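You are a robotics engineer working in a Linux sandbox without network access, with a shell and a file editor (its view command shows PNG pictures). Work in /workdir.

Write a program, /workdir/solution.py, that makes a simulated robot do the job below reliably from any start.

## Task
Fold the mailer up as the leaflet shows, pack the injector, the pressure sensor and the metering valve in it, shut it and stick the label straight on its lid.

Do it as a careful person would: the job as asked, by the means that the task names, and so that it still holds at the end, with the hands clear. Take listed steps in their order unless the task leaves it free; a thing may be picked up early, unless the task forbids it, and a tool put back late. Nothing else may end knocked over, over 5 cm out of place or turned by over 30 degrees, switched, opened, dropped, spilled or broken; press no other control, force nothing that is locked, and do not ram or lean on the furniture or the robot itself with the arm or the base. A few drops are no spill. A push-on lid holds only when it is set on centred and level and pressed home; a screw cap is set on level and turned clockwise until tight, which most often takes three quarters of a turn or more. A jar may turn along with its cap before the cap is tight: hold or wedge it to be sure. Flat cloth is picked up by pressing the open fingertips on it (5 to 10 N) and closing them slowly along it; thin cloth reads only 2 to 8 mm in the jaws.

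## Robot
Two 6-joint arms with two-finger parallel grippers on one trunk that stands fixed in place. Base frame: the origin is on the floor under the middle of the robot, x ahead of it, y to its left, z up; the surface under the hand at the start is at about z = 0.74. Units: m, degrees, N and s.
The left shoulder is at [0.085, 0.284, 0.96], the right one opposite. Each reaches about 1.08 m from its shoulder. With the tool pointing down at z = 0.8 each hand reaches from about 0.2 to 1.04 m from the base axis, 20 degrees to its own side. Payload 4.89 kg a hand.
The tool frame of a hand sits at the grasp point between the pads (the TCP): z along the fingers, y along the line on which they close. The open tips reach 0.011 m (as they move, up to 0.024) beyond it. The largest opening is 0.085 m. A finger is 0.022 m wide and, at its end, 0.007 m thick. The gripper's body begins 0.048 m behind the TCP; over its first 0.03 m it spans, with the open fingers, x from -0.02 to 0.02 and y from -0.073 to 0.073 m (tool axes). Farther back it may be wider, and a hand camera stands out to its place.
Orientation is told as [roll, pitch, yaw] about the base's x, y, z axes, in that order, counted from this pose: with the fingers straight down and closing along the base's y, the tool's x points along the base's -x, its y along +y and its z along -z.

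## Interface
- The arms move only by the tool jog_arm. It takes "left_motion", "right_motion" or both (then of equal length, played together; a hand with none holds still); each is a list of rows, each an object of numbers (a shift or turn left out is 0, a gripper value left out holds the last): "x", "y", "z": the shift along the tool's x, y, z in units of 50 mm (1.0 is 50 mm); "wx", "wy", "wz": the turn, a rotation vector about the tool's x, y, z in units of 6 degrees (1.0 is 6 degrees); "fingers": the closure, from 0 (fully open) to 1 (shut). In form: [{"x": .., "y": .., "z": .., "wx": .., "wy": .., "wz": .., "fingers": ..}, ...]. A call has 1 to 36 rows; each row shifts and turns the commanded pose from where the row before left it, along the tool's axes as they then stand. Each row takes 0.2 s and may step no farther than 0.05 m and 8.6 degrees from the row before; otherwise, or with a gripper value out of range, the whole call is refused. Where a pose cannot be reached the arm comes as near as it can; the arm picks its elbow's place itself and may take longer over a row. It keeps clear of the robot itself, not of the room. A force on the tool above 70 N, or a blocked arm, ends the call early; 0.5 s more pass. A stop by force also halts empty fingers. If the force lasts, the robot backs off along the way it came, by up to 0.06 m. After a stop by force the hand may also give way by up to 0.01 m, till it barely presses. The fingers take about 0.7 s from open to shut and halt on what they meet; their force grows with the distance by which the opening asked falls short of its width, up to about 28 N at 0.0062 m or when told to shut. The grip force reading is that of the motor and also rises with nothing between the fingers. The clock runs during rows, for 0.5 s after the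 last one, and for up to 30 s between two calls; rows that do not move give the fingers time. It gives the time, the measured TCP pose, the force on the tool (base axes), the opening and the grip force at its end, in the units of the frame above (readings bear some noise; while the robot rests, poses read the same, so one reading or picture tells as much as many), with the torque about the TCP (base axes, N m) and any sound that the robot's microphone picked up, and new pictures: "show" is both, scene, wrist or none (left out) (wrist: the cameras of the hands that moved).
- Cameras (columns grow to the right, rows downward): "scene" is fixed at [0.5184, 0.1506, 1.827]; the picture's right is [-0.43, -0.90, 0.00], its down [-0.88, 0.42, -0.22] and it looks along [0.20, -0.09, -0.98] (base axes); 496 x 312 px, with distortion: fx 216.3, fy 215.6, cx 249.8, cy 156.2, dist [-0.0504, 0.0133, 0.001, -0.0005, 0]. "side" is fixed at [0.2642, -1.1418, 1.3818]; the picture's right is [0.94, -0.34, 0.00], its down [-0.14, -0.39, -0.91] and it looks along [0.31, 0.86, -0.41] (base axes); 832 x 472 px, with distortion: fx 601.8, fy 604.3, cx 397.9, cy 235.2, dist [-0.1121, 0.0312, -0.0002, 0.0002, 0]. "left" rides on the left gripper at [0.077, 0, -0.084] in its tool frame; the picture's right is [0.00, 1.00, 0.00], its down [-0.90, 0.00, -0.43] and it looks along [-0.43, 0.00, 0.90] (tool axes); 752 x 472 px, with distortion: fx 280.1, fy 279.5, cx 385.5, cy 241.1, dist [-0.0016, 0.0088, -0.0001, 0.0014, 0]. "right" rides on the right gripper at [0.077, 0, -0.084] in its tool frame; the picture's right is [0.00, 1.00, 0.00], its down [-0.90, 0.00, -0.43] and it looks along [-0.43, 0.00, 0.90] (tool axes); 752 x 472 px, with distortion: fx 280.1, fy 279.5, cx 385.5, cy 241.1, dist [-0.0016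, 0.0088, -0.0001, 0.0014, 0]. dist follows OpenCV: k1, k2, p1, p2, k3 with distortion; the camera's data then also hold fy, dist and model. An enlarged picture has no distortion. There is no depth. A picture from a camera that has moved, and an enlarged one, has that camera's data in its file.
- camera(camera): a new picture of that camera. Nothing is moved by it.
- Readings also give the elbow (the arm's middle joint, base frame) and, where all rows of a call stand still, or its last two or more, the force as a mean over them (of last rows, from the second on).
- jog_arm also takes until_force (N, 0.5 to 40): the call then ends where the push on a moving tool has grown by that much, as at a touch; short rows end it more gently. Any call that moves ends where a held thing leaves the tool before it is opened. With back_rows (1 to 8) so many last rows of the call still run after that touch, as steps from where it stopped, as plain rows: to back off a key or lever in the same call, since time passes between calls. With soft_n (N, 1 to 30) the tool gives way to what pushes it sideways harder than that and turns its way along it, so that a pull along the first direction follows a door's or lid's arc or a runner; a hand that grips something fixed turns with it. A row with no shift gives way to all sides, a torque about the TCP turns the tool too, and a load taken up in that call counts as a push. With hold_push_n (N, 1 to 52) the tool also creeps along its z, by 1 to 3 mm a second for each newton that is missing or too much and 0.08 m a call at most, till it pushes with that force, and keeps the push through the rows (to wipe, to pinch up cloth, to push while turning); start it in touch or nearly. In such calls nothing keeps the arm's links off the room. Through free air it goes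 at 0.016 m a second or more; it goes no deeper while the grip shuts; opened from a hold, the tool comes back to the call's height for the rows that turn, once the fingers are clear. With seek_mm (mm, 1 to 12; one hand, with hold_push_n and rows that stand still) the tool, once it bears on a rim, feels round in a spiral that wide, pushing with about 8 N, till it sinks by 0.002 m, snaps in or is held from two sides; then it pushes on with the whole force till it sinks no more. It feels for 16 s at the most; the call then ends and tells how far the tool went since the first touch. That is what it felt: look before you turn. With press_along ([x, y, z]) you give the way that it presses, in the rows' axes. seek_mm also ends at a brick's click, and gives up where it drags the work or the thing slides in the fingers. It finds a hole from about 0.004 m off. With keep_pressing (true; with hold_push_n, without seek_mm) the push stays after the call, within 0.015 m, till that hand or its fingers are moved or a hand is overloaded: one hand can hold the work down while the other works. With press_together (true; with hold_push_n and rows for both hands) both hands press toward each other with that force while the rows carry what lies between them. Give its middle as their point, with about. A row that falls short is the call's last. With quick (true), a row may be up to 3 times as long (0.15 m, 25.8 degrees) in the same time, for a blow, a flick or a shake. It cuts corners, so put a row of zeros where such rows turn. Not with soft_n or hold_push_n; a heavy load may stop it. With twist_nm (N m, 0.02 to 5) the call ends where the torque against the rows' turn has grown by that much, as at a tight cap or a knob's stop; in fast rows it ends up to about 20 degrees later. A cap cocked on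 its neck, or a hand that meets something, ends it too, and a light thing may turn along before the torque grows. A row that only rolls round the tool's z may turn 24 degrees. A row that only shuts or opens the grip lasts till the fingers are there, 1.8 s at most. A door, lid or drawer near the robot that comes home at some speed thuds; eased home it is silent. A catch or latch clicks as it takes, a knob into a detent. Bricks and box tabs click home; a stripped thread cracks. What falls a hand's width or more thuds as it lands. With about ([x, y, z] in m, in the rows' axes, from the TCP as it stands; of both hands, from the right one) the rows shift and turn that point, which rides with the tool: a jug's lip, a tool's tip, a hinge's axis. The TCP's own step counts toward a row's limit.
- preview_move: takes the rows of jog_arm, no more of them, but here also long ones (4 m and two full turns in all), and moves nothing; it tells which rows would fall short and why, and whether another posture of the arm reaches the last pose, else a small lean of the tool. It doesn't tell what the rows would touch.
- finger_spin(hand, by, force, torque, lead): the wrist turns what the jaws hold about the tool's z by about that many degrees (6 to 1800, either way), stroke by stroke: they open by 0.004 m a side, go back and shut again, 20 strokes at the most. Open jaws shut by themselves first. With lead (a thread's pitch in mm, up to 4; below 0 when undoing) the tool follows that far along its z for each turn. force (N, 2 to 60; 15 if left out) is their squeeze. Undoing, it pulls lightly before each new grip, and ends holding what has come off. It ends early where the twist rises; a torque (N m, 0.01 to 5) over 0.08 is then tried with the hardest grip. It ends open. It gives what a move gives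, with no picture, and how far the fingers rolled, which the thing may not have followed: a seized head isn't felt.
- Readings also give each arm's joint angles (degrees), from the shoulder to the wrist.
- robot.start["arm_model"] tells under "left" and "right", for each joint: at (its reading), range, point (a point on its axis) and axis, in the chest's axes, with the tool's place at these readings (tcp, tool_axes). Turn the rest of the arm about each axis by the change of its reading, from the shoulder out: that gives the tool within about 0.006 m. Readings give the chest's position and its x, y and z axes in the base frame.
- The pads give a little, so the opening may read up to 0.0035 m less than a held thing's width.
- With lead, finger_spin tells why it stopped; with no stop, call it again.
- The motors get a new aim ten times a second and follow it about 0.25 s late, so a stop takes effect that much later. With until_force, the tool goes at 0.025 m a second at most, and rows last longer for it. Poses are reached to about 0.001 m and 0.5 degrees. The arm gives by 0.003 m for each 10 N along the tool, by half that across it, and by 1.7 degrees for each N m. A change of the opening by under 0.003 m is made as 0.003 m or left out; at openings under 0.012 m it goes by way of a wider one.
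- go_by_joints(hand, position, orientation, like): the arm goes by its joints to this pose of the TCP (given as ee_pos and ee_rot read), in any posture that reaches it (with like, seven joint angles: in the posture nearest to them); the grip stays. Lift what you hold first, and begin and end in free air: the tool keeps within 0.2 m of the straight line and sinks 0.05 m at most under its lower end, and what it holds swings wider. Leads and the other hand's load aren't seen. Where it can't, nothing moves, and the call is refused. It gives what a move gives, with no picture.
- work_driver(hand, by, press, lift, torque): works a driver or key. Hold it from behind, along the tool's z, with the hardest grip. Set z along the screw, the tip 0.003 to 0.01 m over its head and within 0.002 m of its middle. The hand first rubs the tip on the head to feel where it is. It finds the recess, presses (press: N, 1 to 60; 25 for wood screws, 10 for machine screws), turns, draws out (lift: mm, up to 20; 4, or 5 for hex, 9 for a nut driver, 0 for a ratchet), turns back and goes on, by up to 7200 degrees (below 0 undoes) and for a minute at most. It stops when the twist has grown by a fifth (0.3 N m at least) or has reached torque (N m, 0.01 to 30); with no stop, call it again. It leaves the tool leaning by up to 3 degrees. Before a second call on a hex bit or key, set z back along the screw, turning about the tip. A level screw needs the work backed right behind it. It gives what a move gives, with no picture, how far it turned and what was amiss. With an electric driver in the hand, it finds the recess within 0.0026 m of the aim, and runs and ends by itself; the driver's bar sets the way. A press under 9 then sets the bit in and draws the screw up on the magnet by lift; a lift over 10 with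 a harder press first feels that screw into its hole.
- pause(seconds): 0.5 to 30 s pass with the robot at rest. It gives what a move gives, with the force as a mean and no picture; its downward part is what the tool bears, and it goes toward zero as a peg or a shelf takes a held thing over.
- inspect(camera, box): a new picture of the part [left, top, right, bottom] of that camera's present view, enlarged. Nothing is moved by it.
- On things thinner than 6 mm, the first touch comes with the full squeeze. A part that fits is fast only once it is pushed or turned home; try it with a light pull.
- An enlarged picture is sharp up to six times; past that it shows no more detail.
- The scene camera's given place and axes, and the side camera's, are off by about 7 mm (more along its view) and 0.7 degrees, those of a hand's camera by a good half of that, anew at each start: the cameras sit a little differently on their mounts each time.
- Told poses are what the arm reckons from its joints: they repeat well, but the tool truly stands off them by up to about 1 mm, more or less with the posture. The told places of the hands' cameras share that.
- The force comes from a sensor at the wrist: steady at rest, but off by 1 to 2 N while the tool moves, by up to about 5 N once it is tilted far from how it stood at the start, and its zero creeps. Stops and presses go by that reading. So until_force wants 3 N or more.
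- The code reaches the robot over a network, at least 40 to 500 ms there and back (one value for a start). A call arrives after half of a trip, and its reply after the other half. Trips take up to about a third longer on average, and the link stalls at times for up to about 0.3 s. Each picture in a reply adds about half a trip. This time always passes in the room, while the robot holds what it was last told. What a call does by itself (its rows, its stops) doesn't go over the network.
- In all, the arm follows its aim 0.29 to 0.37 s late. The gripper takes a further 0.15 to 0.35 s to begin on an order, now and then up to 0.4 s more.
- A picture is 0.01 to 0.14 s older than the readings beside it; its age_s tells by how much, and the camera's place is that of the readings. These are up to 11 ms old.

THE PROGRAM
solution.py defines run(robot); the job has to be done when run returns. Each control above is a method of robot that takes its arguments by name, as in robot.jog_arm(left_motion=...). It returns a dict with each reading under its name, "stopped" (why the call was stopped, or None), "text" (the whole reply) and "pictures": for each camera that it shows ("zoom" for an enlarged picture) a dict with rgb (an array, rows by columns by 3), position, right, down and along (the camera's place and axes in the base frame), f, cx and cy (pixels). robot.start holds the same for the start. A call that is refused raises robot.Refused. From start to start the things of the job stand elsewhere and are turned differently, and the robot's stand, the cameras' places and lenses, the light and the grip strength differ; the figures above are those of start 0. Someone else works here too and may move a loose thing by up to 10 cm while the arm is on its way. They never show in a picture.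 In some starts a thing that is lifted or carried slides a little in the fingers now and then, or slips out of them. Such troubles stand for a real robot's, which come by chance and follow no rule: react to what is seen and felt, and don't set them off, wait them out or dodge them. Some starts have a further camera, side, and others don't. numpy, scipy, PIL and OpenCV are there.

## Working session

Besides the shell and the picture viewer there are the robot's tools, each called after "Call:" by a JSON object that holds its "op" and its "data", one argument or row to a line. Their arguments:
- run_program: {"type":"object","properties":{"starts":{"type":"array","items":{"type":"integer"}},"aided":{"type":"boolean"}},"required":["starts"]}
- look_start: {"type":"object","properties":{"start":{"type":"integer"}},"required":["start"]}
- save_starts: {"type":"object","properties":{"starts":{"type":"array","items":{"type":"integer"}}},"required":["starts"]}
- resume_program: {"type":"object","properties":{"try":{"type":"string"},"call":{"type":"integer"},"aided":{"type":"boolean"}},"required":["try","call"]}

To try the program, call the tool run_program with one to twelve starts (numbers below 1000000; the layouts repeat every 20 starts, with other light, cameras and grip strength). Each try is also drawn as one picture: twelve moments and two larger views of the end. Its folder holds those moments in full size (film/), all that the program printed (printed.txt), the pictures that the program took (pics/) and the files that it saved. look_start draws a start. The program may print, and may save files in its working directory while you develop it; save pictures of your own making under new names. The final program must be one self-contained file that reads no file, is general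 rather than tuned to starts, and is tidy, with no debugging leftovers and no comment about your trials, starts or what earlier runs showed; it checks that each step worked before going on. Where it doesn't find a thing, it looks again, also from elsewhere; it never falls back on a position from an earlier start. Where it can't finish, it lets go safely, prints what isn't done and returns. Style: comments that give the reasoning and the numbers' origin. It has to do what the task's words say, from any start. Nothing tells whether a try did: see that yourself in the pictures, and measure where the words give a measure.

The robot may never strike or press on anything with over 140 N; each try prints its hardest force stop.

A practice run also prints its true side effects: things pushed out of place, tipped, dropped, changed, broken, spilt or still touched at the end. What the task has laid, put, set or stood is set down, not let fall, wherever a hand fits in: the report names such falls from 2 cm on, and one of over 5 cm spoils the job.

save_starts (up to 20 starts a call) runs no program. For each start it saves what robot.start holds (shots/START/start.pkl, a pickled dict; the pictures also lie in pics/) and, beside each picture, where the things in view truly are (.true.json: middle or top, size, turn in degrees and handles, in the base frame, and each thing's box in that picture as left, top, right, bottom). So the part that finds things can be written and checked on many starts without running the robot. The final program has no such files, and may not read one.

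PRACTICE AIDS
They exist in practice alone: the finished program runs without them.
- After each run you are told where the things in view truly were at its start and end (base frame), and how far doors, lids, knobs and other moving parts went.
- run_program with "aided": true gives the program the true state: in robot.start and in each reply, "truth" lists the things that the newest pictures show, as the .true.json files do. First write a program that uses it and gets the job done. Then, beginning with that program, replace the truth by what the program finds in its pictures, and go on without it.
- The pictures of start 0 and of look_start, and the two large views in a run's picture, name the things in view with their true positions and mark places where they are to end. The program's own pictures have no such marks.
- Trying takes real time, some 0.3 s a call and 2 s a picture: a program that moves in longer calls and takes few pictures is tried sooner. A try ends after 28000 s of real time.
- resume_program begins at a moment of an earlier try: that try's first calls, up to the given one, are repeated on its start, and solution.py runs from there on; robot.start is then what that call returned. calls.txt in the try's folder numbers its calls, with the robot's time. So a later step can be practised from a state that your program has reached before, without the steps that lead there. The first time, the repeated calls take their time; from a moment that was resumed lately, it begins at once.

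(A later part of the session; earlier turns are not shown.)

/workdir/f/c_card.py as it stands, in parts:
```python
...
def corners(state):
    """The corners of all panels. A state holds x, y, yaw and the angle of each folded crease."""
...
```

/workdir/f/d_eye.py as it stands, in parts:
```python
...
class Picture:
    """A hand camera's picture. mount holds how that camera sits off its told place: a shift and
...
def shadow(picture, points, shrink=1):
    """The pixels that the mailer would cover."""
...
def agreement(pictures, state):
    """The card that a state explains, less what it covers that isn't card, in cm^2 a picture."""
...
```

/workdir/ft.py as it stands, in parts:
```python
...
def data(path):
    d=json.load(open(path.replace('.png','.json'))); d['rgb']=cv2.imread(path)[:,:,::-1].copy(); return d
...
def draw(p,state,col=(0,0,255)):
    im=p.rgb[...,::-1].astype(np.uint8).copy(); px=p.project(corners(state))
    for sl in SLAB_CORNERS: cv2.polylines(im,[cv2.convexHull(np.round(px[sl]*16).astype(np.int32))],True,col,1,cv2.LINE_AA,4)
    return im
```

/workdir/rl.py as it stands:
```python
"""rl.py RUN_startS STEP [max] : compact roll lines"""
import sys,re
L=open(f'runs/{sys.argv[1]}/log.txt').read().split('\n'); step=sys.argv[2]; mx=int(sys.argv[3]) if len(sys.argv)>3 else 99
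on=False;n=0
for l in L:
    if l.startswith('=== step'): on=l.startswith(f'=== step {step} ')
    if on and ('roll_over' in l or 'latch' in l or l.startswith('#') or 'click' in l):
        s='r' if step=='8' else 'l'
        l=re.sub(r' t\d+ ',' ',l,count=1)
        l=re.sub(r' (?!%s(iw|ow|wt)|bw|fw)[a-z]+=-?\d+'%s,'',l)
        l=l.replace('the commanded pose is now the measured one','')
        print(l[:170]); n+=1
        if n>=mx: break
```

```bash
cd /workdir; cat > lg.py <<'EOF'
"""lg.py RUN_startS from to [keep-regex]: compact log lines by call number"""
import sys,re
a,b=int(sys.argv[2]),int(sys.argv[3]); keep=sys.argv[4] if len(sys.argv)>4 else '.'; n=0
for l in open(f'runs/{sys.argv[1]}/log.txt'):
    if l[0].isdigit(): n=int(l.split()[0])
    if a<=n<=b:
        if l[0].isdigit():
            l=re.sub(r' t\d+ ',' ',l,count=1); l=re.sub(r' ([a-z]+)=-?\d+',lambda m:m.group(0) if re.match(keep,m.group(1)) else '',l)
        l=l.replace('; the commanded pose is now the measured one','').replace('the held thing left the tool','LEFT')
        print(l.rstrip()[:210])
EOF
for s in 3 6; do n=$(grep -m1 "70 N" runs/059_start$s/log.txt | cut -d' ' -f1); python3 lg.py 059_start$s $((n-9)) $((n+9)) 'riw|rwt|bw|fw|low|lfe|lbe'; done
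```

```text
131 astride+3 L[1,0,0]e1g85 r[0,-1,0]e1g85 bw=55 fw=58 lbe=88 lfe=88 low=50 (517 -41 -91 t0)
132 astride+4 L[-2,3,16]e6g86 r[0,-1,0]e1g85 bw=55 fw=58 lbe=88 lfe=88 low=50 (517 -41 -91 t0)
133 astride+5 L[-6,6,39]e6g86 r[0,-1,0]e1g85 bw=55 fw=58 lbe=88 lfe=88 low=50 (517 -41 -91 t0)
134 look+5 l[-6,7,39]e6g86 R[1,-1,0]e0g85 bw=55 fw=58 lbe=88 lfe=88 low=50 (517 -41 -91 t0)
LOOK [135] (517.1 -40.9 -90.9) err x+0.1 y+0.1 yaw+0.1
136 raise_end_wall+15 l[-6,4,38]e6g86 R[0,-2,0]e1g0 bw=55 fw=58 lbe=88 lfe=88 low=50 riw=12 rwt=14 (517 -41 -91 t0)
137 raise_end_wall+18 l[-7,2,42]e6g86 R[0,-1,0]e1g0 bw=55 fw=58 lbe=88 lfe=88 low=50 (517 -41 -91 t0)
138 look+5 l[-5,2,41]e6g86 R[1,-1,0]e2g0 bw=55 fw=58 lbe=88 lfe=88 low=50 (517 -41 -91 t0)
LOOK [139] (517.1 -40.8 -91.0) err x+0.1 y+0.2 yaw+0.0
=== step 8 roll in the right end wall call 139 t=249
# try roll_in
140 slide+3 L[0,1,5]e49g86 r[1,0,0]e2g0 bw=55 fw=58 lbe=88 lfe=88 low=49 (518 -41 -91 t0) ['stopped in row 3 (left hand): the force on the tool passed its limit at 70 N (the readings are from after the ']
141 back_off+5 l[0,0,3]e0g86 R[1,0,0]e1g0 bw=55 fw=58 lbe=88 lfe=88 low=49 (518 -41 -91 t0)
142 back_off+5 l[0,0,3]e0g86 R[0,-1,0]e1g0 bw=55 fw=58 lbe=88 lfe=88 low=49 (518 -41 -91 t0)
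143 back_off+5 L[1,0,0]e1g85 r[0,-1,0]e1g0 bw=55 fw=58 lbe=88 lfe=88 low=49 (518 -41 -91 t0)
144 back_off+5 L[1,0,0]e0g85 r[1,-1,0]e1g0 bw=55 fw=58 lbe=88 lfe=88 low=49 (518 -41 -91 t0)
145 look+5 L[0,1,0]e1g85 R[0,-1,0]e1g0 lfe=88 low=49 (518 -41 -91 t0)
LOOK [146, 147] (517.6 -41.5 -90.6) err x-0.4 y-0.5 yaw+0.4
# try roll_in
148 astride+3 L[1,0,0]e1g85 r[1,-1,0]e1g0 bw=55 fw=58 lbe=88 lfe=88 low=49 (518 -41 -91 t0)
149 astride+4 L[-2,2,16]e6g86 r[0,-1,0]e1g0 bw=55 fw=58 lbe=88 lfe=88 low=49 (518 -41 -91 t0)
103 astride+3 L[0,1,0]e1g85 r[-1,2,0]e1g85 bw=57 fw=55 lbe=88 lfe=89 low=50 (620 -49 -89 t0)
104 astride+4 L[-4,2,15]e7g86 r[-1,2,0]e1g85 bw=57 fw=55 lbe=88 lfe=89 low=50 (620 -49 -89 t0)
105 astride+5 L[-9,5,40]e6g86 r[0,2,0]e1g85 bw=57 fw=55 lbe=88 lfe=89 low=50 (620 -49 -89 t0)
106 look+5 l[-9,5,40]e6g86 R[0,2,0]e2g85 bw=57 fw=55 lbe=88 lfe=89 low=50 (620 -49 -89 t0)
LOOK [107] (619.1 -49.8 -89.0) err x-0.9 y-0.8 yaw-0.0
108 raise_end_wall+15 l[-5,2,38]e6g86 R[1,0,2]e1g0 bw=57 fw=56 lbe=88 lfe=89 low=50 riw=12 rwt=14 (621 -49 -89 t0)
109 raise_end_wall+18 l[-4,2,38]e6g86 R[0,2,0]e1g0 bw=57 fw=56 lbe=88 lfe=89 low=50 (621 -50 -89 t0)
110 look+5 l[-4,2,38]e6g86 R[-1,1,1]e1g0 bw=57 fw=56 lbe=88 lfe=89 low=50 (621 -50 -89 t0)
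LOOK [111] (620.4 -49.5 -88.8) err x-0.6 y+0.5 yaw+0.2
=== step 8 roll in the right end wall call 111 t=200
# try roll_in
112 slide+3 L[-1,2,4]e43g86 r[-1,2,1]e1g0 bw=57 fw=56 lbe=88 lfe=89 low=49 (622 -50 -89 t0) ['stopped in row 3 (left hand): the force on the tool passed its limit at 70 N (the readings are from after the ']
113 back_off+5 l[0,2,4]e0g86 R[-1,2,1]e1g0 bw=57 fw=56 lbe=88 lfe=89 low=49 (622 -50 -89 t0)
114 back_off+5 l[0,2,4]e0g86 R[-1,2,0]e0g0 bw=57 fw=56 lbe=88 lfe=89 low=49 (622 -50 -89 t0)
115 back_off+5 L[0,0,0]e1g85 r[-1,2,0]e0g0 bw=57 fw=56 lbe=88 lfe=89 low=49 (622 -50 -89 t0)
116 back_off+5 L[-1,0,0]e0g85 r[-1,2,0]e0g0 bw=57 fw=56 lbe=88 lfe=89 low=49 (622 -50 -89 t0)
117 look+5 L[1,2,0]e1g85 R[0,1,1]e0g0 lfe=89 low=49 (622 -50 -89 t0)
LOOK [118, 119] (621.3 -50.3 -88.5) err x-0.7 y-0.3 yaw+0.5
# try roll_in
120 astride+3 L[-1,0,1]e0g85 r[0,2,1]e1g0 bw=57 fw=56 lbe=88 lfe=89 low=49 (622 -50 -89 t0)
121 astride+4 L[-2,2,14]e7g86 r[0,1,1]e1g0 bw=57 fw=56 lbe=88 lfe=89 low=49 (622 -50 -89 t0)
```

```bash
cd /workdir && n=$(grep "=== step 2" runs/059_start4/log.txt | sed -E 's/.*call ([0-9]+).*/\1/'); python3 lg.py 059_start4 $((n-3)) $((n+34)) 'bw|fw|lid'
```

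```text
79 drag+8 L[0,0,0]e2g0 R[0,1,0]e1g0  (516 -52 -89 t0)
80 bring_to_edge+32 L[0,-1,2]e2g85 R[1,0,1]e1g85  (516 -52 -89 t0)
LOOK [81, 82] (516.8 -52.5 -88.9) err x+0.8 y-0.5 yaw+0.1
# goal [515. -50.   0.] off [3. 2. 0.] route 1 way []
=== step 2 raise the back wall call 82 t=140
# try raise_back_wall
83 raise_back_wall+22 L[-1,-2,6]e2g85 R[1,-1,0]e2g0  (516 -52 -89 t0)
84 raise_back_wall+23 l[0,-2,5]e2g85 R[1,-1,0]e1g0  (516 -52 -89 t12)
85 raise_back_wall+24 L[0,-1,5]e1g85 r[1,0,0]e1g0  (515 -52 -89 t12)
86 raise_back_wall+25 l[0,-1,5]e1g85 R[1,-1,-1]e1g0  (516 -52 -89 t6)
87 astride+3 l[0,-1,5]e1g85 R[1,-1,-1]e0g85  (515 -53 -89 t6)
88 astride+4 l[-1,-1,4]e1g85 R[2,-3,17]e7g86 bw=6 lid=4 (516 -53 -89 t0)
89 astride+5 l[0,-1,5]e1g85 R[1,-4,29]e7g86 bw=6 lid=4 (516 -53 -89 t0)
90 raise_back_wall+27 L[1,-1,5]e1g0 r[1,-4,27]e6g86 bw=86 lid=5 (515 -53 -89 t0)
91 raise_back_wall+28 L[10,0,11]e4g0 r[0,-4,27]e7g86 bw=137 lid=-6 (515 -53 -89 t0)
92 raise_back_wall+29 L[0,-1,4]e3g0 r[1,-4,27]e7g86 bw=66 (515 -53 -89 t0)
93 raise_back_wall+30 l[-1,-1,4]e3g0 R[1,-2,-1]e12g85 bw=66 (515 -53 -89 t0)
94 raise_back_wall+30 l[0,-2,4]e3g0 R[1,-1,-1]e1g85 bw=66 (515 -53 -89 t0)
95 look+5 L[-1,0,2]e3g0 R[1,0,1]e1g85  (515 -53 -89 t0)
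LOOK [96, 97] (516.0 -52.9 -89.1) err x+1.0 y+0.1 yaw-0.1
# try raise_back_wall
98 raise_back_wall+22 L[0,-2,5]e2g85 R[1,-1,0]e1g0 bw=66 (515 -53 -89 t0)
99 raise_back_wall+23 l[0,-2,6]e2g85 R[1,-1,0]e1g0 bw=66 (515 -53 -89 t12)
100 raise_back_wall+24 L[0,-2,5]e2g85 r[1,-1,0]e1g0 bw=66 (515 -53 -89 t12)
101 raise_back_wall+25 l[0,-1,5]e2g85 R[1,-1,-1]e1g0 bw=65 (515 -53 -89 t0)
102 astride+3 l[0,-2,5]e2g85 R[1,-2,-1]e1g85 bw=65 (515 -53 -89 t0)
103 astride+4 l[-1,-2,6]e2g85 R[2,-2,16]e7g86 bw=65 (515 -53 -89 t0)
104 astride+5 l[0,-1,5]e2g85 R[1,-3,27]e6g86 bw=65 (515 -53 -89 t0)
105 raise_back_wall+27 L[1,-2,6]e3g0 r[1,-3,27]e6g86 bw=88 lid=2 (515 -53 -89 t0)
106 raise_back_wall+28 L[10,-1,11]e5g0 r[2,-2,26]e6g86 bw=137 lid=-5 (515 -53 -89 t0)
107 raise_back_wall+29 L[0,-1,4]e2g0 r[1,-4,29]e6g86 bw=71 (515 -53 -89 t0)
108 raise_back_wall+30 l[0,-1,4]e2g0 R[1,-2,-2]e12g85 bw=71 (515 -53 -89 t0)
109 raise_back_wall+30 l[0,-1,4]e2g0 R[1,-1,-2]e1g85 bw=71 (515 -53 -89 t0)
110 look+5 L[-1,-1,2]e3g0 R[1,0,1]e1g85  (515 -53 -89 t0)
LOOK [111, 112] (515.9 -52.7 -89.0) err x+0.9 y+0.3 yaw-0.0
# try raise_back_wall
113 raise_back_wall+22 L[0,-2,6]e3g85 R[1,-1,0]e1g0 bw=71 (515 -53 -89 t0)
114 raise_back_wall+23 l[0,-2,6]e3g85 R[1,-1,0]e1g0 bw=70 (514 -53 -89 t11)
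115 raise_back_wall+24 L[-1,-1,5]e2g85 r[0,-1,0]e1g0 bw=70 (514 -53 -89 t11)
116 raise_back_wall+25 l[-1,-2,5]e2g85 R[1,-1,-1]e1g0 bw=69 (515 -53 -89 t0)
```

```bash
cd /workdir && python3 lg.py 059_start3 160 200 'low|liw|lwt|bw|fw|lfe' | grep -v "latch+12" | cut -c1-160; echo; python3 lg.py 059_start6 132 170 'riw|rwt|row|bw|fw' | grep -v "latch+12" | cut -c1-160
```

```text
160 brace+10 L[0,0,0]e0g81 r[0,-1,0]e0g0 bw=56 fw=58 lfe=88 low=48 (566 -44 -90 t0)
161 brace+11 L[0,0,7]e3g85 r[0,-1,0]e0g0 bw=73 fw=76 lfe=89 low=48 (566 -44 -90 t0)
162 brace+12 L[1,1,5]e3g26 r[0,-1,0]e0g0 bw=89 fw=87 lfe=89 low=48 (566 -44 -90 t0)
163 look+5 l[1,1,6]e3g26 R[0,-1,0]e1g0 bw=89 fw=87 lfe=89 low=48 (566 -44 -90 t0)
LOOK [164] (564.0 -44.4 -90.2) err x-2.0 y-0.4 yaw-0.2
165 roll_over+8 l[2,0,6]e3g27 R[0,-3,1]e1g0 @70.9,1.5,94.9 lfe=91 low=48 (565 -44 -90 t2)
166 roll_over+10 l[1,-1,6]e3g27 R[1,0,3]e1g0 @57.1,2.0,63.7 lfe=90 low=48 (566 -43 -90 t0)
167 roll_over+11 l[2,-1,6]e3g26 R[1,2,3]e1g0 @65.0,1.7,41.1 lfe=89 low=48 (566 -44 -90 t0)
168 roll_in+10 L[-1,3,32]e2g32 r[2,1,2]e1g0 lfe=89 low=48 (566 -44 -90 t0)
169 latch+8 l[-3,2,33]e3g33 R[2,10,0]e2g0 @70.8,5.4,14.0 lfe=89 low=48 (566 -44 -90 t0)
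176 latch+16 L[2,-5,15]e3g29 r[1,11,1]e3g0 @-97.5,5.6,32.8 lfe=82 low=15 (566 -52 -90 t1)
177 latch+18 l[2,-5,14]e3g29 R[0,11,8]e5g0 @93.3,6.4,10.0 lfe=81 low=13 (566 -53 -90 t0)
178 latch+20 l[1,-2,15]e2g29 R[2,0,1]e0g0 @85.7,6.3,9.0 lfe=80 low=12 (565 -52 -91 t0) ['heard: click']
179 latch+21 l[1,-1,15]e2g29 R[1,0,0]e1g0 @80.1,5.8,70.6 lfe=80 low=12 (565 -52 -91 t0)
180 latch+23 l[3,-3,14]e2g28 R[-12,-1,38]e16g0 @97.8,-0.1,55.2 lfe=80 low=12 (565 -52 -90 t0)
181 latch+24 l[2,0,14]e2g28 R[0,0,0]e1g0 @130.6,-25.5,130.2 bw=91 fw=91 lfe=80 low=12 (565 -52 -90 t0)
182 look+5 l[1,0,15]e2g29 R[1,-1,0]e1g0 bw=91 fw=91 lfe=80 low=12 (565 -52 -90 t0)
LOOK [183] (563.9 -51.9 -90.2) err lfe+8.4 low+37.4 lbe+8.1 lid+4.7 x-1.1 y+0.1 yaw-0.2
184 let_go+3 L[1,0,0]e18g23 r[1,-1,0]e1g0 bw=89 fw=90 lfe=79 low=20 (565 -52 -90 t0) ['stopped in row 4 (left hand): LEFT']
185 let_go+3 L[0,0,0]e1g23 r[0,-1,-1]e0g0 bw=89 fw=90 lfe=79 low=20 (565 -52 -90 t0)
186 let_go+3 L[1,0,0]e1g23 r[0,-1,0]e0g0 bw=89 lfe=79 low=20 (565 -52 -90 t0)
187 look+5 L[1,1,1]e0g23 R[1,-1,0]e1g0 lfe=79 (565 -52 -90 t0)
LOOK [188, 189] (563.5 -52.3 -90.6) err x-1.5 y-0.3 yaw-0.6
=== step 9 roll in the left end wall call 189 t=329
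# try roll_in
190 pin+4 l[1,1,0]e1g23 R[0,-1,0]e1g0 bw=89 fw=90 (565 -52 -90 t0)
191 pin+5 l[1,1,1]e1g23 R[2,-1,15]e7g0 bw=89 fw=88 (564 -52 -91 t1)
192 pin+6 l[1,1,1]e1g23 R[1,-2,39]e5g0 bw=89 fw=85 (564 -52 -91 t0)
193 look+5 L[1,1,1]e1g23 r[1,-1,39]e5g0 bw=89 fw=85 (564 -52 -91 t0)
LOOK [194] (562.6 -51.9 -90.7) err fw+35.7 x-1.4 y+0.1 yaw+0.3
195 roll_over+8 L[1,1,1]e1g0 r[0,-5,39]e5g0 @-71.2,1.6,94.1 bw=89 fw=85 lfe=79 (565 -53 -91 t0)
196 roll_over+10 L[1,1,0]e1g0 r[1,-4,40]e5g0 @-57.5,1.2,62.9 bw=89 fw=85 lfe=79 (565 -53 -91 t0)
197 roll_over+11 L[1,0,0]e1g0 r[0,-4,39]e5g0 @-66.1,1.9,39.3 fw=85 lfe=79 low=21 (565 -53 -91 t0)
198 latch+8 L[1,0,0]e1g0 r[-1,-4,40]e5g0 @-73.7,5.8,13.3 bw=89 fw=85 lfe=79 low=21 (565 -53 -91 t0)

132 brace+10 L[0,1,0]e0g81 r[-1,1,0]e1g0 bw=58 fw=56 (665 -53 -88 t0)
133 brace+11 L[0,2,10]e4g84 r[-1,1,1]e1g0 bw=74 fw=75 (665 -53 -88 t0)
134 brace+12 L[0,1,5]e6g23 r[0,2,0]e1g0 bw=88 fw=88 (665 -53 -88 t0) ['stopped in row 10 (left hand): LEFT']
135 brace+12 L[-1,1,12]e3g24 r[-1,2,0]e0g0 bw=92 fw=91 (665 -53 -88 t0)
136 look+5 l[0,1,11]e3g24 R[0,2,1]e0g0 bw=92 fw=92 (665 -53 -88 t0)
LOOK [137] (663.2 -52.5 -87.9) err lid+5.3 x-1.8 y+0.5 yaw+0.1
138 roll_over+8 l[1,0,10]e3g24 R[-1,0,2]e1g0 @71.1,2.0,95.9 riw=17 row=90 rwt=28 (665 -53 -88 t0)
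139 roll_over+10 l[0,0,10]e3g24 R[1,0,2]e1g0 @57.6,1.8,64.0 riw=17 row=90 rwt=65 (665 -53 -88 t0)
140 roll_over+11 l[0,0,12]e3g24 R[-1,3,2]e2g0 @65.0,1.7,41.4 riw=46 row=87 rwt=81 (665 -53 -88 t0)
141 roll_in+10 L[-3,2,36]e3g28 r[0,2,2]e1g0 riw=43 row=86 rwt=85 (665 -53 -88 t0)
142 latch+8 l[-3,2,34]e3g31 R[-1,3,0]e1g0 @72.7,5.3,14.2 riw=86 row=88 rwt=77 (665 -53 -88 t0)
147 latch+16 L[-1,-2,14]e3g27 r[-1,9,0]e2g0 @-97.2,4.8,33.7 riw=110 row=90 rwt=70 (665 -57 -88 t1)
148 latch+18 l[1,-4,14]e3g27 R[-1,11,6]e5g0 @89.6,6.2,10.4 riw=108 row=90 rwt=72 (666 -58 -88 t0)
149 latch+20 l[0,-2,15]e3g28 R[0,0,0]e1g0 @82.2,5.4,9.9 riw=107 row=90 rwt=72 (665 -57 -88 t0)
150 latch+21 l[0,-2,15]e2g27 R[0,0,0]e1g0 @76.7,5.2,70.4 riw=107 row=90 rwt=72 (665 -57 -88 t1)
151 latch+23 l[1,-2,14]e2g27 R[-13,1,32]e16g0 @98.0,-0.2,55.0 riw=85 row=90 rwt=94 (665 -57 -88 t0) ['heard: click']
152 latch+24 l[-1,0,14]e2g27 R[0,1,1]e1g0 @130.8,-26.0,130.6 bw=91 fw=91 rwt=94 (665 -57 -88 t0)
153 look+5 l[-1,-1,14]e2g27 R[-1,1,0]e2g0 bw=91 fw=91 (665 -57 -88 t0)
LOOK [154] (663.2 -57.2 -87.7) err lfe+7.4 low+15.9 lbe+5.7 x-1.8 y-0.2 yaw+0.3
155 let_go+3 L[0,1,0]e23g24 r[-1,2,1]e1g0 bw=90 fw=90 (666 -56 -88 t0) ['stopped in row 4 (left hand): LEFT']
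156 let_go+3 L[0,1,0]e1g24 r[-1,2,0]e0g0 bw=90 fw=90 (666 -56 -88 t0)
157 let_go+3 L[0,1,0]e1g24 r[-1,2,0]e1g0 fw=90 (666 -56 -88 t0)
158 look+5 L[1,2,0]e1g24 R[-1,2,1]e1g0 row=90 rwt=94 (666 -56 -88 t0)
LOOK [159, 160] (664.3 -57.0 -87.9) err rwt-95.6 row+8.9 x-1.7 y-1.0 yaw+0.1
# try roll_in
161 brace+10 L[0,2,1]e1g82 r[-1,1,1]e1g0 bw=90 fw=90 (656 -92 -72 t106)
162 brace+11 L[1,0,16]e8g82 r[0,1,1]e1g0 bw=92 fw=90 (680 -84 -74 t120)
163 brace+12 L[0,1,0]e1g25 r[0,1,1]e1g0 bw=90 fw=91 (715 -87 -52 t91)
164 look+5 l[0,1,0]e1g25 R[0,1,1]e1g0 bw=90 fw=91 (715 -87 -52 t91)
LOOK [165] (731.9 -38.1 -91.1) err lid-30.1 x+16.9 y+48.9 yaw-39.1 OVERRIDE
166 let_go+3 L[0,1,0]e1g25 r[0,1,1]e1g0 bw=90 fw=91 (715 -87 -52 t91)
167 let_go+3 L[0,0,0]e0g25 r[0,2,1]e1g0 bw=90 fw=91 (715 -87 -52 t91)
168 look+5 L[0,2,0]e1g25 R[0,1,1]e1g0 fw=91 riw=85 row=90 rwt=94 (715 -87 -52 t91)
LOOK [169, 170] (751.9 -58.2 -51.7) err riw-41.8 x+36.9 y+28.8 yaw+0.3 OVERRIDE
```

```bash
cd /workdir && for s in 0 1 2 3 5 6 7; do for st in 8 9; do python3 rl.py 059_start$s $st | awk '/try/{n++} 1' | grep -E "latch\+(8|12|18|20|23)|roll_over\+11" | head -14 | python3 -c "
import sys,re
out=[]
for l in sys.stdin:
    F=re.search(r'[LR]\[(-?\d+),(-?\d+),(-?\d+)\]',l); a=re.search(r'iw=(\d+)',l); t=re.search(r'wt=(\d+)',l); y=re.search(r'\(\d+ (-?\d+)',l)
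    out.append(f\"{abs(int(F.group(2)))}N:{a and a.group(1)}/{t and t.group(1)}@{y and y.group(1)}\"+('*' if 'click' in l else ''))
    if 'latch+23' in l: break
print('$s $st',' '.join(out))"; done; done; cat f/d_eye.py | sed -n 1,175p
```

```text
0 8 4N:35/91@3 7N:62/98@3 7N:86/81@2 2N:105/76@2 8N:104/76@2 12N:104/76@1 5N:100/80@-3* 1N:99/80@-3 0N:85/95@-3
0 9 2N:31/94@-3 4N:64/96@-3 10N:80/85@-2 9N:104/70@-2 6N:109/71@-2 13N:109/71@-2 10N:100/80@-2* 0N:99/80@-2 1N:85/94@-2
1 8 3N:36/92@18 8N:62/98@18 11N:80/86@16 9N:104/71@16 7N:108/72@16 13N:108/72@16 8N:100/80@14 0N:99/80@14* 0N:84/95@14
1 9 4N:32/95@15 9N:65/96@15 10N:90/79@15 10N:109/70@16 14N:109/71@16 18N:109/71@16 14N:101/79@16 1N:99/80@16 2N:85/94@16*
2 8 3N:37/90@-53 3N:73/90@-53 14N:74/90@-54 16N:93/77@-56 8N:107/70@-56 10N:110/70@-56 14N:110/70@-56 12N:104/77@-58 0N:102/77@-57 1N:85/94@-57*
2 9 3N:35/95@-56 8N:76/88@-56 9N:99/73@-56 10N:109/71@-56 16N:109/71@-55 20N:109/71@-54 12N:102/78@-54 1N:100/79@-54 4N:86/93@-54*
3 8 2N:33/93@-44 10N:62/98@-44 18N:63/97@-48 14N:83/83@-50 15N:93/77@-50 6N:107/70@-50 10N:110/70@-50 16N:110/70@-50 11N:100/80@-53 0N:99/80@-52* 1N:84/95@-52
3 9 0N:None/None@-53 0N:None/None@-53 0N:None/None@-53 0N:None/None@-53 0N:None/None@-53 0N:None/None@-53 0N:None/None@-53 2N:None/None@-53 2N:None/None@-53 2N:None/None@-53 2N:None/None@-53 1N:None/None@-53 0N:None/None@-53
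5 8 3N:41/86@-52 2N:81/82@-52 10N:86/82@-52 15N:92/78@-55 7N:108/70@-55 10N:110/70@-55 15N:110/70@-55 10N:106/74@-58 1N:105/74@-57 1N:85/94@-57*
5 9 4N:32/95@-57 8N:66/95@-56 11N:88/80@-56 7N:108/70@-56 10N:109/71@-56 16N:109/71@-56 10N:101/79@-56 2N:99/80@-56* 2N:85/94@-56
6 8 3N:46/81@-53 3N:86/77@-53 5N:93/77@-53 5N:108/70@-55 7N:110/70@-55 12N:110/70@-56 11N:108/72@-58 0N:107/72@-57 1N:85/94@-57*
6 9 
7 8 3N:35/92@-44 6N:69/93@-44 13N:76/88@-46 13N:92/77@-47 5N:108/70@-47 8N:110/71@-48 12N:110/71@-48 10N:102/78@-49 0N:100/79@-48 1N:84/95@-48*
7 9 3N:38/91@-47 8N:70/92@-47 8N:97/74@-47 10N:109/71@-47 15N:109/71@-47 18N:109/71@-45 22N:109/71@-44 26N:109/71@-43 30N:109/71@-42 34N:109/71@-40 12N:102/78@-40 1N:100/79@-41 2N:86/93@-41*

# ---------------------------------------------------------------- pictures

class Picture:
    """A hand camera's picture. mount holds how that camera sits off its told place: a shift and
    a turn in its own axes, the same for all its pictures."""

    def __init__(self, data, mount, gap=OPEN):
        self.rgb, self.mount = np.asarray(data['rgb'])[..., :3].astype(np.float32), mount
        self.told_eye = (V(*data['position']) - TABLE_TOP) * 1000
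        self.told_axes = Rotation.from_matrix(np.column_stack([data['right'], data['down'], data['along']])).as_matrix()
        self.focal, self.middle = V(data['f'], data.get('fy', data['f'])), V(data['cx'], data['cy'])
        self.dist = data['dist']
        self.size = V(self.rgb.shape[1], self.rgb.shape[0])
        # Ratios of colours don't change with shading. The room is mostly grey, which gives their
        # zero; card lies 0.42 above it in log(red / blue), table and floor less than 0.15.
        log = np.log(cv2.GaussianBlur(self.rgb, (0, 0), 0.7) + 10)
        self.light = self.rgb.mean(2)
        warm, green = log[..., 0] - log[..., 2], log[..., 1] - (log[..., 0] + log[..., 2]) / 2
        self.clear = self.clear_of_gripper(gap)
        lit = self.clear & (self.light > np.percentile(self.light[self.clear], 30))
        grey = lit & (warm < np.percentile(warm[lit], 10) + 0.25)
        self.warm, self.green = warm - np.median(warm[grey]), green - np.median(green[grey])
        self.light = self.light / np.median(self.light[grey])
        self.card = (self.warm > 0.24) & (self.warm < 0.75)
        # Black is most often the other gripper, which may hide card as well as not.
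        vote = np.where(self.card, 1.0, np.where(self.clear & (self.light > 0.4), -1.0, 0.0))
        self.vote = cv2.resize(vote, tuple((self.size // 2).astype(int)), interpolation=cv2.INTER_AREA)

    def clear_of_gripper(self, gap):
        """The pixels that the camera's own gripper doesn't cover, with some room round it."""
        camera = np.column_stack([V(0, 1, 0), V(-cosd(CAMERA_TILT), 0, -sind(CAMERA_TILT)), V(-sind(CAMERA_TILT), 0, cosd(CAMERA_TILT))])
        inner, tip, canvas = gap / 2 - 3, tip_reach(gap) + 3, np.ones(self.light.shape, np.uint8)
        pad = [(inner, tip), (inner + 14, tip), (inner + 32, tip - 50), (inner, tip - 50)]
        links = [(inner, tip - 42), (inner + 32, tip - 42), (70, -75), (0, -75)]
        for half_width, section in ((14, pad), (20, links), (38, [(0, -62), (45, -62), (45, -75), (0, -75)])):
            for side in (1, -1):
                p = (V(*[(x, side * y, z) for x in (half_width, -half_width) for y, z in section]) - CAMERA_ON_TOOL) @ camera
                fill_convex(canvas, p[:, :2] / p[:, 2:] * self.focal + self.middle, 0)
        return canvas > 0

    def colour(self, name):
        """How much each pixel is of a colour, from 0 to 1. The ramps run from what the table and
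        the card reach at most to what the things themselves have."""
        def ramp(image, none, full):
            return np.clip((image - none) / (full - none), 0, 1)

        grey = ramp(abs(self.warm), 0.45, 0.25)
        return self.clear * {
            'gold': lambda: ramp(self.warm, 0.55, 0.85) * ramp(self.green, 0.05, 0.2),
            'blue': lambda: ramp(self.warm, -0.4, -0.8),
            'green': lambda: ramp(cv2.dilate(self.green - 0.7 * abs(self.warm), np.ones((5, 5))), 0.06, 0.2),
            'black': lambda: ramp(self.light, 0.68, 0.3) * grey,
            'slate': lambda: ramp(self.light, 0.8, 0.45) * grey,
            'pale': lambda: ramp(cv2.morphologyEx(self.light, cv2.MORPH_CLOSE, np.ones((9, 9))), 0.5, 0.95) * ramp(self.warm, 0.36, 0.1),
        }[name]().astype(np.float32)

    def eye(self):
        return self.told_eye + self.told_axes @ self.mount[:3]

    def axes(self):
        return self.told_axes @ turned(self.mount[3:])

    def project(self, points):
        p = (np.asarray(points, float) - self.eye()) @ self.axes()
        x, y = np.clip(np.moveaxis(p[..., :2] / np.maximum(p[..., 2:], 1), -1, 0), -6, 6)
        k1, k2, p1, p2, k3 = self.dist
        r2 = np.minimum(x * x + y * y, 3)    # the lens model holds only within the picture
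        k = 1 + r2 * (k1 + r2 * (k2 + r2 * k3))
        bent = x * k + 2 * p1 * x * y + p2 * (r2 + 2 * x * x), y * k + p1 * (r2 + 2 * y * y) + 2 * p2 * x * y
        return np.stack(bent, -1) * self.focal + self.middle

    def from_above(self, image, frame, half_u, half_v, step, fill=0.0):
        """An image laid on the level plane of a frame: columns run along u, rows along v."""
        u, v = np.meshgrid(np.arange(-half_u, half_u + step / 2, step), np.arange(-half_v, half_v + step / 2, step))
        return sample(image, self.project(frame.world(np.dstack([u, v, 0 * u]))), fill)


def sample(image, pixels, fill=0.0):
    return cv2.remap(np.asarray(image, np.float32), pixels.astype(np.float32), None, cv2.INTER_LINEAR,
                     borderMode=cv2.BORDER_CONSTANT, borderValue=fill)


def fill_convex(canvas, pixels, value=1):
    cv2.fillConvexPoly(canvas, cv2.convexHull(np.round(np.asarray(pixels) * 16).astype(np.int32)), value, shift=4)


# ---------------------------------------------------------------- seeing the mailer

def shadow(picture, points, shrink=1):
    """The pixels that the mailer would cover."""
    canvas = np.zeros((picture.size[::-1] // shrink).astype(int), np.uint8)
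    pixels = (picture.project(points) + 0.5) / shrink - 0.5
    for slab in SLAB_CORNERS:
        fill_convex(canvas, pixels[slab])
    return canvas


def agreement(pictures, state):
    """The card that a state explains, less what it covers that isn't card, in cm^2 a picture."""
    points, total = corners(state), 0.0
    for picture in pictures:
        pixel = 2 * np.linalg.norm(picture.eye() - frame_of(state).origin) / picture.focal[0] / 10
        total += float((picture.vote * shadow(picture, points, 2)).sum()) * pixel ** 2
    return total / len(pictures)


def climb(pictures, state, steps, rounds):
    """Improves the agreement by steps in one value at a time, halved from round to round."""
    best = agreement(pictures, state)
    for scale in 0.5 ** np.arange(rounds):
        gained = True
        while gained:
            gained = False
            for key, step in steps.items():
                for sign in (1, -1):
                    other = {**state, key: state.get(key, 0) + sign * step * scale}
                    score = agreement(pictures, other)
                    if score > best + 0.1:
                        state, best, gained = other, score, True
                        break
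    return state, best


def outline_matches(picture, points, reach):
    """Points on the outline that the mailer would have, each with the nearest place within reach
    pixels across it where the card does end. A point is given by its weights of the corners."""
    pixels, covered = picture.project(points), shadow(picture, points)
    weights, normals = [], []
    for slab in SLAB_CORNERS:
        ring = slab[cv2.convexHull(pixels[slab].astype(np.float32), returnPoints=False).ravel()]
        for a, b in zip(ring, np.roll(ring, -1)):
            edge = pixels[b] - pixels[a]
            count = min(int(np.linalg.norm(edge) / 5), 60)
            for t in (np.arange(count) + 0.5) / max(count, 1):
                weights.append(np.bincount([a, b], [1 - t, t], len(points)))
                normals.append(unit(V(edge[1], -edge[0])))
    weights, normals = np.reshape(weights, (-1, len(points))), np.reshape(normals, (-1, 2))
    if not len(weights):
        return weights, normals, normals
    spots = picture.project(weights @ points)
    offsets = np.arange(-reach - 2, reach + 2.01, 0.5)
    lines = spots[:, None] + offsets[:, None] * normals[:, None]
    bare = sample(covered, lines)[:, (offsets > 1.4) & (offsets < 4.1)].max(1) < 0.6
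    warm, light = sample(np.clip(picture.warm, 0.0, 0.5), lines), sample(picture.light, lines)
    drop = warm[:, 2:-6] - warm[:, 6:-2]
    drop[(warm[:, :-8] < 0.26) | (warm[:, 8:] > 0.24) | (light[:, 8:] < 0.25)] = 0
    peak = np.argmax(drop * (1 - 0.4 * abs(offsets[4:-4]) / reach), 1)
    close = drop ** 2 * (abs(np.arange(drop.shape[1]) - peak[:, None]) <= 3)
    found = close @ offsets[4:-4] / (close.sum(1) + 1e-9)
    keep = bare & (drop.max(1) > 0.1) & (sample(picture.clear, lines).min(1) > 0.5)
    return weights[keep], normals[keep], (spots + found[:, None] * normals)[keep]


def refine(pictures, state, spread, mounts=()):
    """Fits the state's outline to the pictures' edges. spread: the values that may change, with
    how far each is expected to. mounts: camera mounts to be fitted as well; the task puts them
    about 4 mm and 0.4 degrees off. Returns the state and how many points fit within 1.5 pixels."""
    keys = list(spread)
    scale = np.concatenate([list(spread.values())] + [[4, 4, 4, 0.4, 0.4, 0.4]] * len(mounts))
    first = np.concatenate([[state.get(key, 0) for key in keys]] + list(mounts))

    def take(change):
        values = first + change * scale
        for i, mount in enumerate(mounts):
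            mount[:] = values[len(keys) + 6 * i:][:6]
        return {**state, **dict(zip(keys, values.tolist()))}

    def misses(change):
        points = corners(take(change))
        return np.concatenate([((picture.project(weights @ points) - seen) * normals).sum(1)
                               for picture, (weights, normals, seen) in zip(pictures, matches)])

    change = np.zeros(len(first))
    for reach in (12, 9, 6, 4, 3, 3):
```

```bash
cd /workdir && sed -n 175,235p f/d_eye.py; cat ft.py; ls runs/059_start4/pics | head -50 | tr '\n' ' '
```

```text
    for reach in (12, 9, 6, 4, 3, 3):
        matches = [outline_matches(picture, corners(take(change)), reach) for picture in pictures]
        slopes = np.column_stack([(misses(change + d) - misses(change)) / 0.02 for d in 0.02 * np.eye(len(change))])
        for _ in range(3):
            miss = misses(change)
            trust = 1 / (1 + (4 * miss / reach) ** 2)
            change = change - np.linalg.solve(slopes.T * trust @ slopes + 4 * np.eye(len(change)),
                                              slopes.T * trust @ miss + 4 * change)
    fitting = int((abs(misses(change)) < 1.5).sum())
    return take(change), fitting


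def card_middle(pictures):
    """The middle of the largest stretch of card on the table, or None."""
    table, half, step = Frame(750, 0, 0), (450, 700), 5    # all that the arms can reach
    card = np.max([p.from_above(p.card, table, *half, step) for p in pictures], 0) > 0.5
    card = cv2.morphologyEx(card.astype(np.uint8), cv2.MORPH_OPEN, np.ones((7, 7), np.uint8))
    count, _, stats, middles = cv2.connectedComponentsWithStats(card)
    if count < 2:
        return None
    return table.world(V(*(middles[1 + np.argmax(stats[1:, cv2.CC_STAT_AREA])] * step - half), 0))


def search_mailer(pictures, state):
    """Looks for the mailer, folded as in state, anywhere and turned any way."""
    middle, tries = card_middle(pictures), []
    if middle is None:
        return state, 0.0
    for yaw in range(0, 360, 30):
        guess = {**state, 'x': 0, 'y': 0, 'yaw': yaw}
        guess['x'], guess['y'] = (middle - corners(guess).mean(0))[:2]
        tries.append(climb(pictures, guess, {'x': 24, 'y': 24, 'yaw': 10}, 2))
    return climb(pictures, max(tries, key=lambda t: t[1])[0], {'x': 8, 'y': 8, 'yaw': 3}, 3)


# ---------------------------------------------------------------- seeing the other things

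class Pattern:
    """How a thing looks from above: rectangles (colour, u0, u1, v0, v1) at one height. The search
    starts from places that have the first one's colour."""

    def __init__(self, height, *patches):
        self.height, self.patches, self.probes = height, patches, {}
        for colour in dict.fromkeys(patch[0] for patch in patches):
            boxes = [patch[1:] for patch in patches if patch[0] == colour]
            inside = np.vstack([self.rim(box, -d) for box in boxes for d in (1.5, 4, 12)])
            around = np.vstack([self.rim(box, d) for box in boxes for d in (1.5, 4)])
            for u0, u1, v0, v1 in boxes:
                around = around[~np.all((around > (u0 - 1, v0 - 1)) & (around < (u1 + 1, v1 + 1)), 1)]
            self.probes[colour] = inside, around

    @staticmethod
    def rim(box, out):
        u0, u1, v0, v1 = V(*box) + V(-out, out, -out, out)
        if u0 > u1 or v0 > v1:
            return np.zeros((0, 2))
        ring = V((u0, v0), (u1, v0), (u1, v1), (u0, v1), (u0, v0))
        return np.vstack([np.linspace(a, b, int(np.linalg.norm(b - a) / 4) + 2)[:-1] for a, b in zip(ring, ring[1:])])

    def scores(self, picture, maps, poses, height):
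        """For poses (x, y, yaw): each colour's mean inside its rectangles, less that around them."""
"""dev helpers for the final code"""
import glob, json, pickle, time, cv2, numpy as np
def src(pat='f/[a-y]_*.py'): return '\n'.join(open(f).read() for f in sorted(glob.glob('/workdir/'+pat)))
exec(src())
def data(path):
    d=json.load(open(path.replace('.png','.json'))); d['rgb']=cv2.imread(path)[:,:,::-1].copy(); return d
def pics(run,s,hand): return sorted(glob.glob(f'/workdir/runs/{run}_start{s}/pics/*_{hand}.png'))
def draw(p,state,col=(0,0,255)):
    im=p.rgb[...,::-1].astype(np.uint8).copy(); px=p.project(corners(state))
    for sl in SLAB_CORNERS: cv2.polylines(im,[cv2.convexHull(np.round(px[sl]*16).astype(np.int32))],True,col,1,cv2.LINE_AA,4)
    return im
000_left.json 000_left.png 000_right.json 000_right.png 000_scene.json 000_scene.png 000_side.json 000_side.png 002_right.json 002_right.png 003_left.json 003_left.png 006_right.json 006_right.png 007_left.json 007_left.png 009_right.json 009_right.png 010_left.json 010_left.png 013_left.json 013_left.png 021_right.json 021_right.png 025_left.json 025_left.png 033_left.json 033_left.png 035_left.json 035_left.png 037_right.json 037_right.png 038_left.json 038_left.png 042_left.json 042_left.png 055_left.json 055_left.png 057_right.json 057_right.png 058_left.json 058_left.png 066_right.json 066_right.png 067_left.json 067_left.png 075_right.json 075_right.png 076_left.json 076_left.png 
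```

```bash
cd /workdir && cat > lk.py <<'EOF'
"""offline access to the looks of a run"""
from ft import *
import os
def looks(run):
    L=pickle.load(open(f'/workdir/runs/{run}/looks.pkl','rb'))
    files=sorted(f for f in glob.glob(f'/workdir/runs/{run}/pics/*.png') if not os.path.basename(f).startswith('000'))
    P=[r for r in L if r['kind']=='picture']; byn={r['pic'][0]:(f,r) for f,r in zip(files,P)}
    out=[]
    for r in L:
        if r['kind']=='look':
            r['files']=[byn[p[0]][0] for p in r['pics']]; out.append(r)
    return out,byn
def load(r): return [Picture(data(f),r['mounts'][p[1]],min(max(p[2],0),85)) for f,p in zip(r['files'],r['pics'])]
EOF
cat > t7.py <<'EOF'
from lk import *
L,_=looks('059_start4'); r=[r for r in L if r['folded']][0]; P=load(r)
st={k:r['truth'][k] for k in ('x','y','yaw')}
for bw in (0,33,65): print(bw,agreement(P,{**st,'back wall':bw}))
print(r['est'])
cv2.imwrite('v/t.png',np.vstack([np.hstack([draw(p,{**st,'back wall':66}) for p in P]),np.hstack([cv2.cvtColor(cv2.resize(((p.vote+1)*127).astype(np.uint8),(752,472)),cv2.COLOR_GRAY2BGR) for p in P])]))
EOF
python3 t7.py
```

```text
0 538.7664184364153
33 468.61754038026015
65 454.43983777896665
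{'x': 516.0240229302198, 'y': -52.86807307360732, 'yaw': -89.12204571416534, 'back wall': -60.56405699382364}
```

View /workdir/v/t.png

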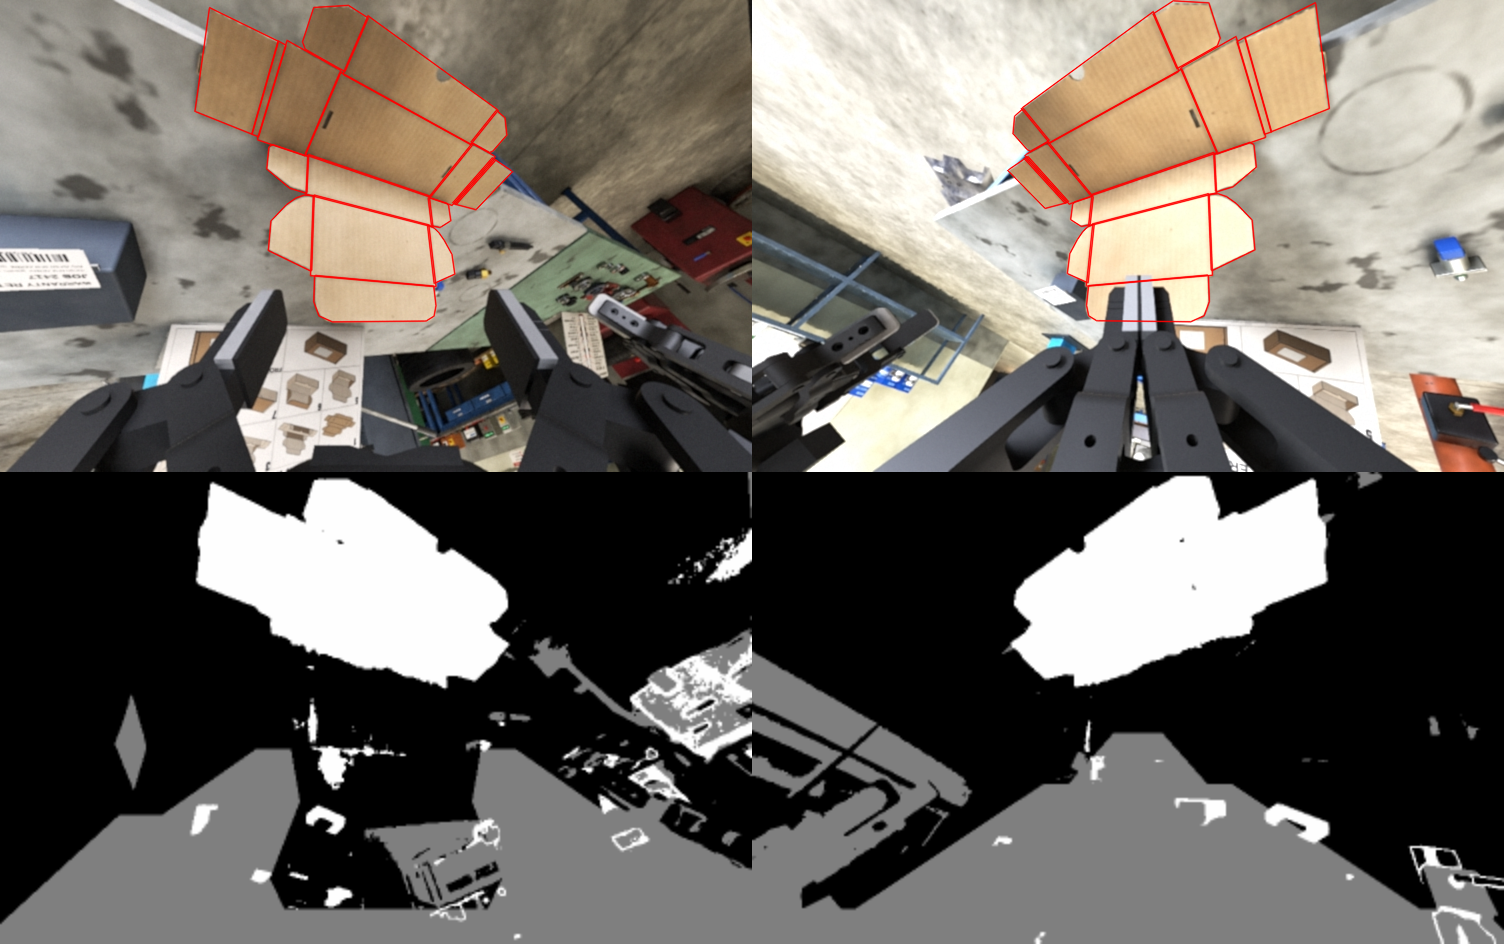

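```bash
cd /workdir && cat >> lk.py <<'EOF'
STOP={'054_start0':141,'054_start3':165,'054_start5':193,'054_start9':169,'059_start3':195,'059_start4':98,'059_start6':161}
RUNS=[f'054_start{s}' for s in (0,3,5,9,10,14)]+[f'059_start{s}' for s in range(8)]
def nominal(run):
    """(record, state before, state after) with nominal creases and the true pose"""
    L,_=looks(run); cre={}; out=[]
    for r in L[1:]:
        if r['pics'][0][0]>=STOP.get(run,9999): break
        if r['prior'] and r['prior'].get('front wall')==90 and r['prior'].get('back wall')==90: cre={**cre,'front wall':90,'back wall':90}
        before=dict(cre); cre={**cre,**(r['folded'] or {})}
        if 'x' not in r['truth']: continue
        pose={k:r['truth'][k] for k in ('x','y','yaw')}
        out.append((r,{**before,**pose},{**cre,**pose}))
    return out
EOF
cat > t8.py <<'EOF'
from lk import *
rng=np.random.default_rng(0); D={}
for run in RUNS:
    A=[];B=[]
    for r,b,st in nominal(run)[2::2]:
        for p in load(r):
            m=shadow(p,corners({**st,**{k:v for k,v in r['truth'].items()}})); k=lambda n:np.ones((n,n),np.uint8)
            ins=(cv2.erode(m,k(9))>0)&p.clear&(p.light>0.3); out=(cv2.dilate(m,k(81))>0)&(cv2.dilate(m,k(21))==0)&p.clear
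            F=np.dstack([p.warm,p.rgb.max(2),p.green,p.light])
            for S,M in ((A,ins),(B,out)):
                f=F[M]; S.append(f[rng.integers(0,len(f),600)])
    D[run]=(np.vstack(A),np.vstack(B))
pickle.dump(D,open('v/col.pkl','wb'))
tiles=[]
for run,(A,B) in D.items():
    im=np.zeros((256,300,3))
    for ch,S in ((2,A),(0,B)):
        h=np.histogram2d(255-S[:,1],S[:,0],bins=(128,150),range=((0,256),(-0.25,0.75)))[0]; h=cv2.resize(np.clip(np.log1p(h)/3.5,0,1),(300,256),interpolation=0); im[...,ch]=h*255
        if ch==0: im[...,1]=h*160
    im[:,75]=90; im[:,147]=160; im=im.astype(np.uint8); cv2.putText(im,run,(2,250),0,0.4,(255,255,255)); tiles.append(im)
tiles+= [0*tiles[0]]
cv2.imwrite('v/t.png',np.vstack([np.hstack(tiles[i:i+5]) for i in (0,5,10)]))
EOF
time python3 t8.py
```

```text
real	0m14.936s
user	0m12.485s
sys	0m0.535s
```

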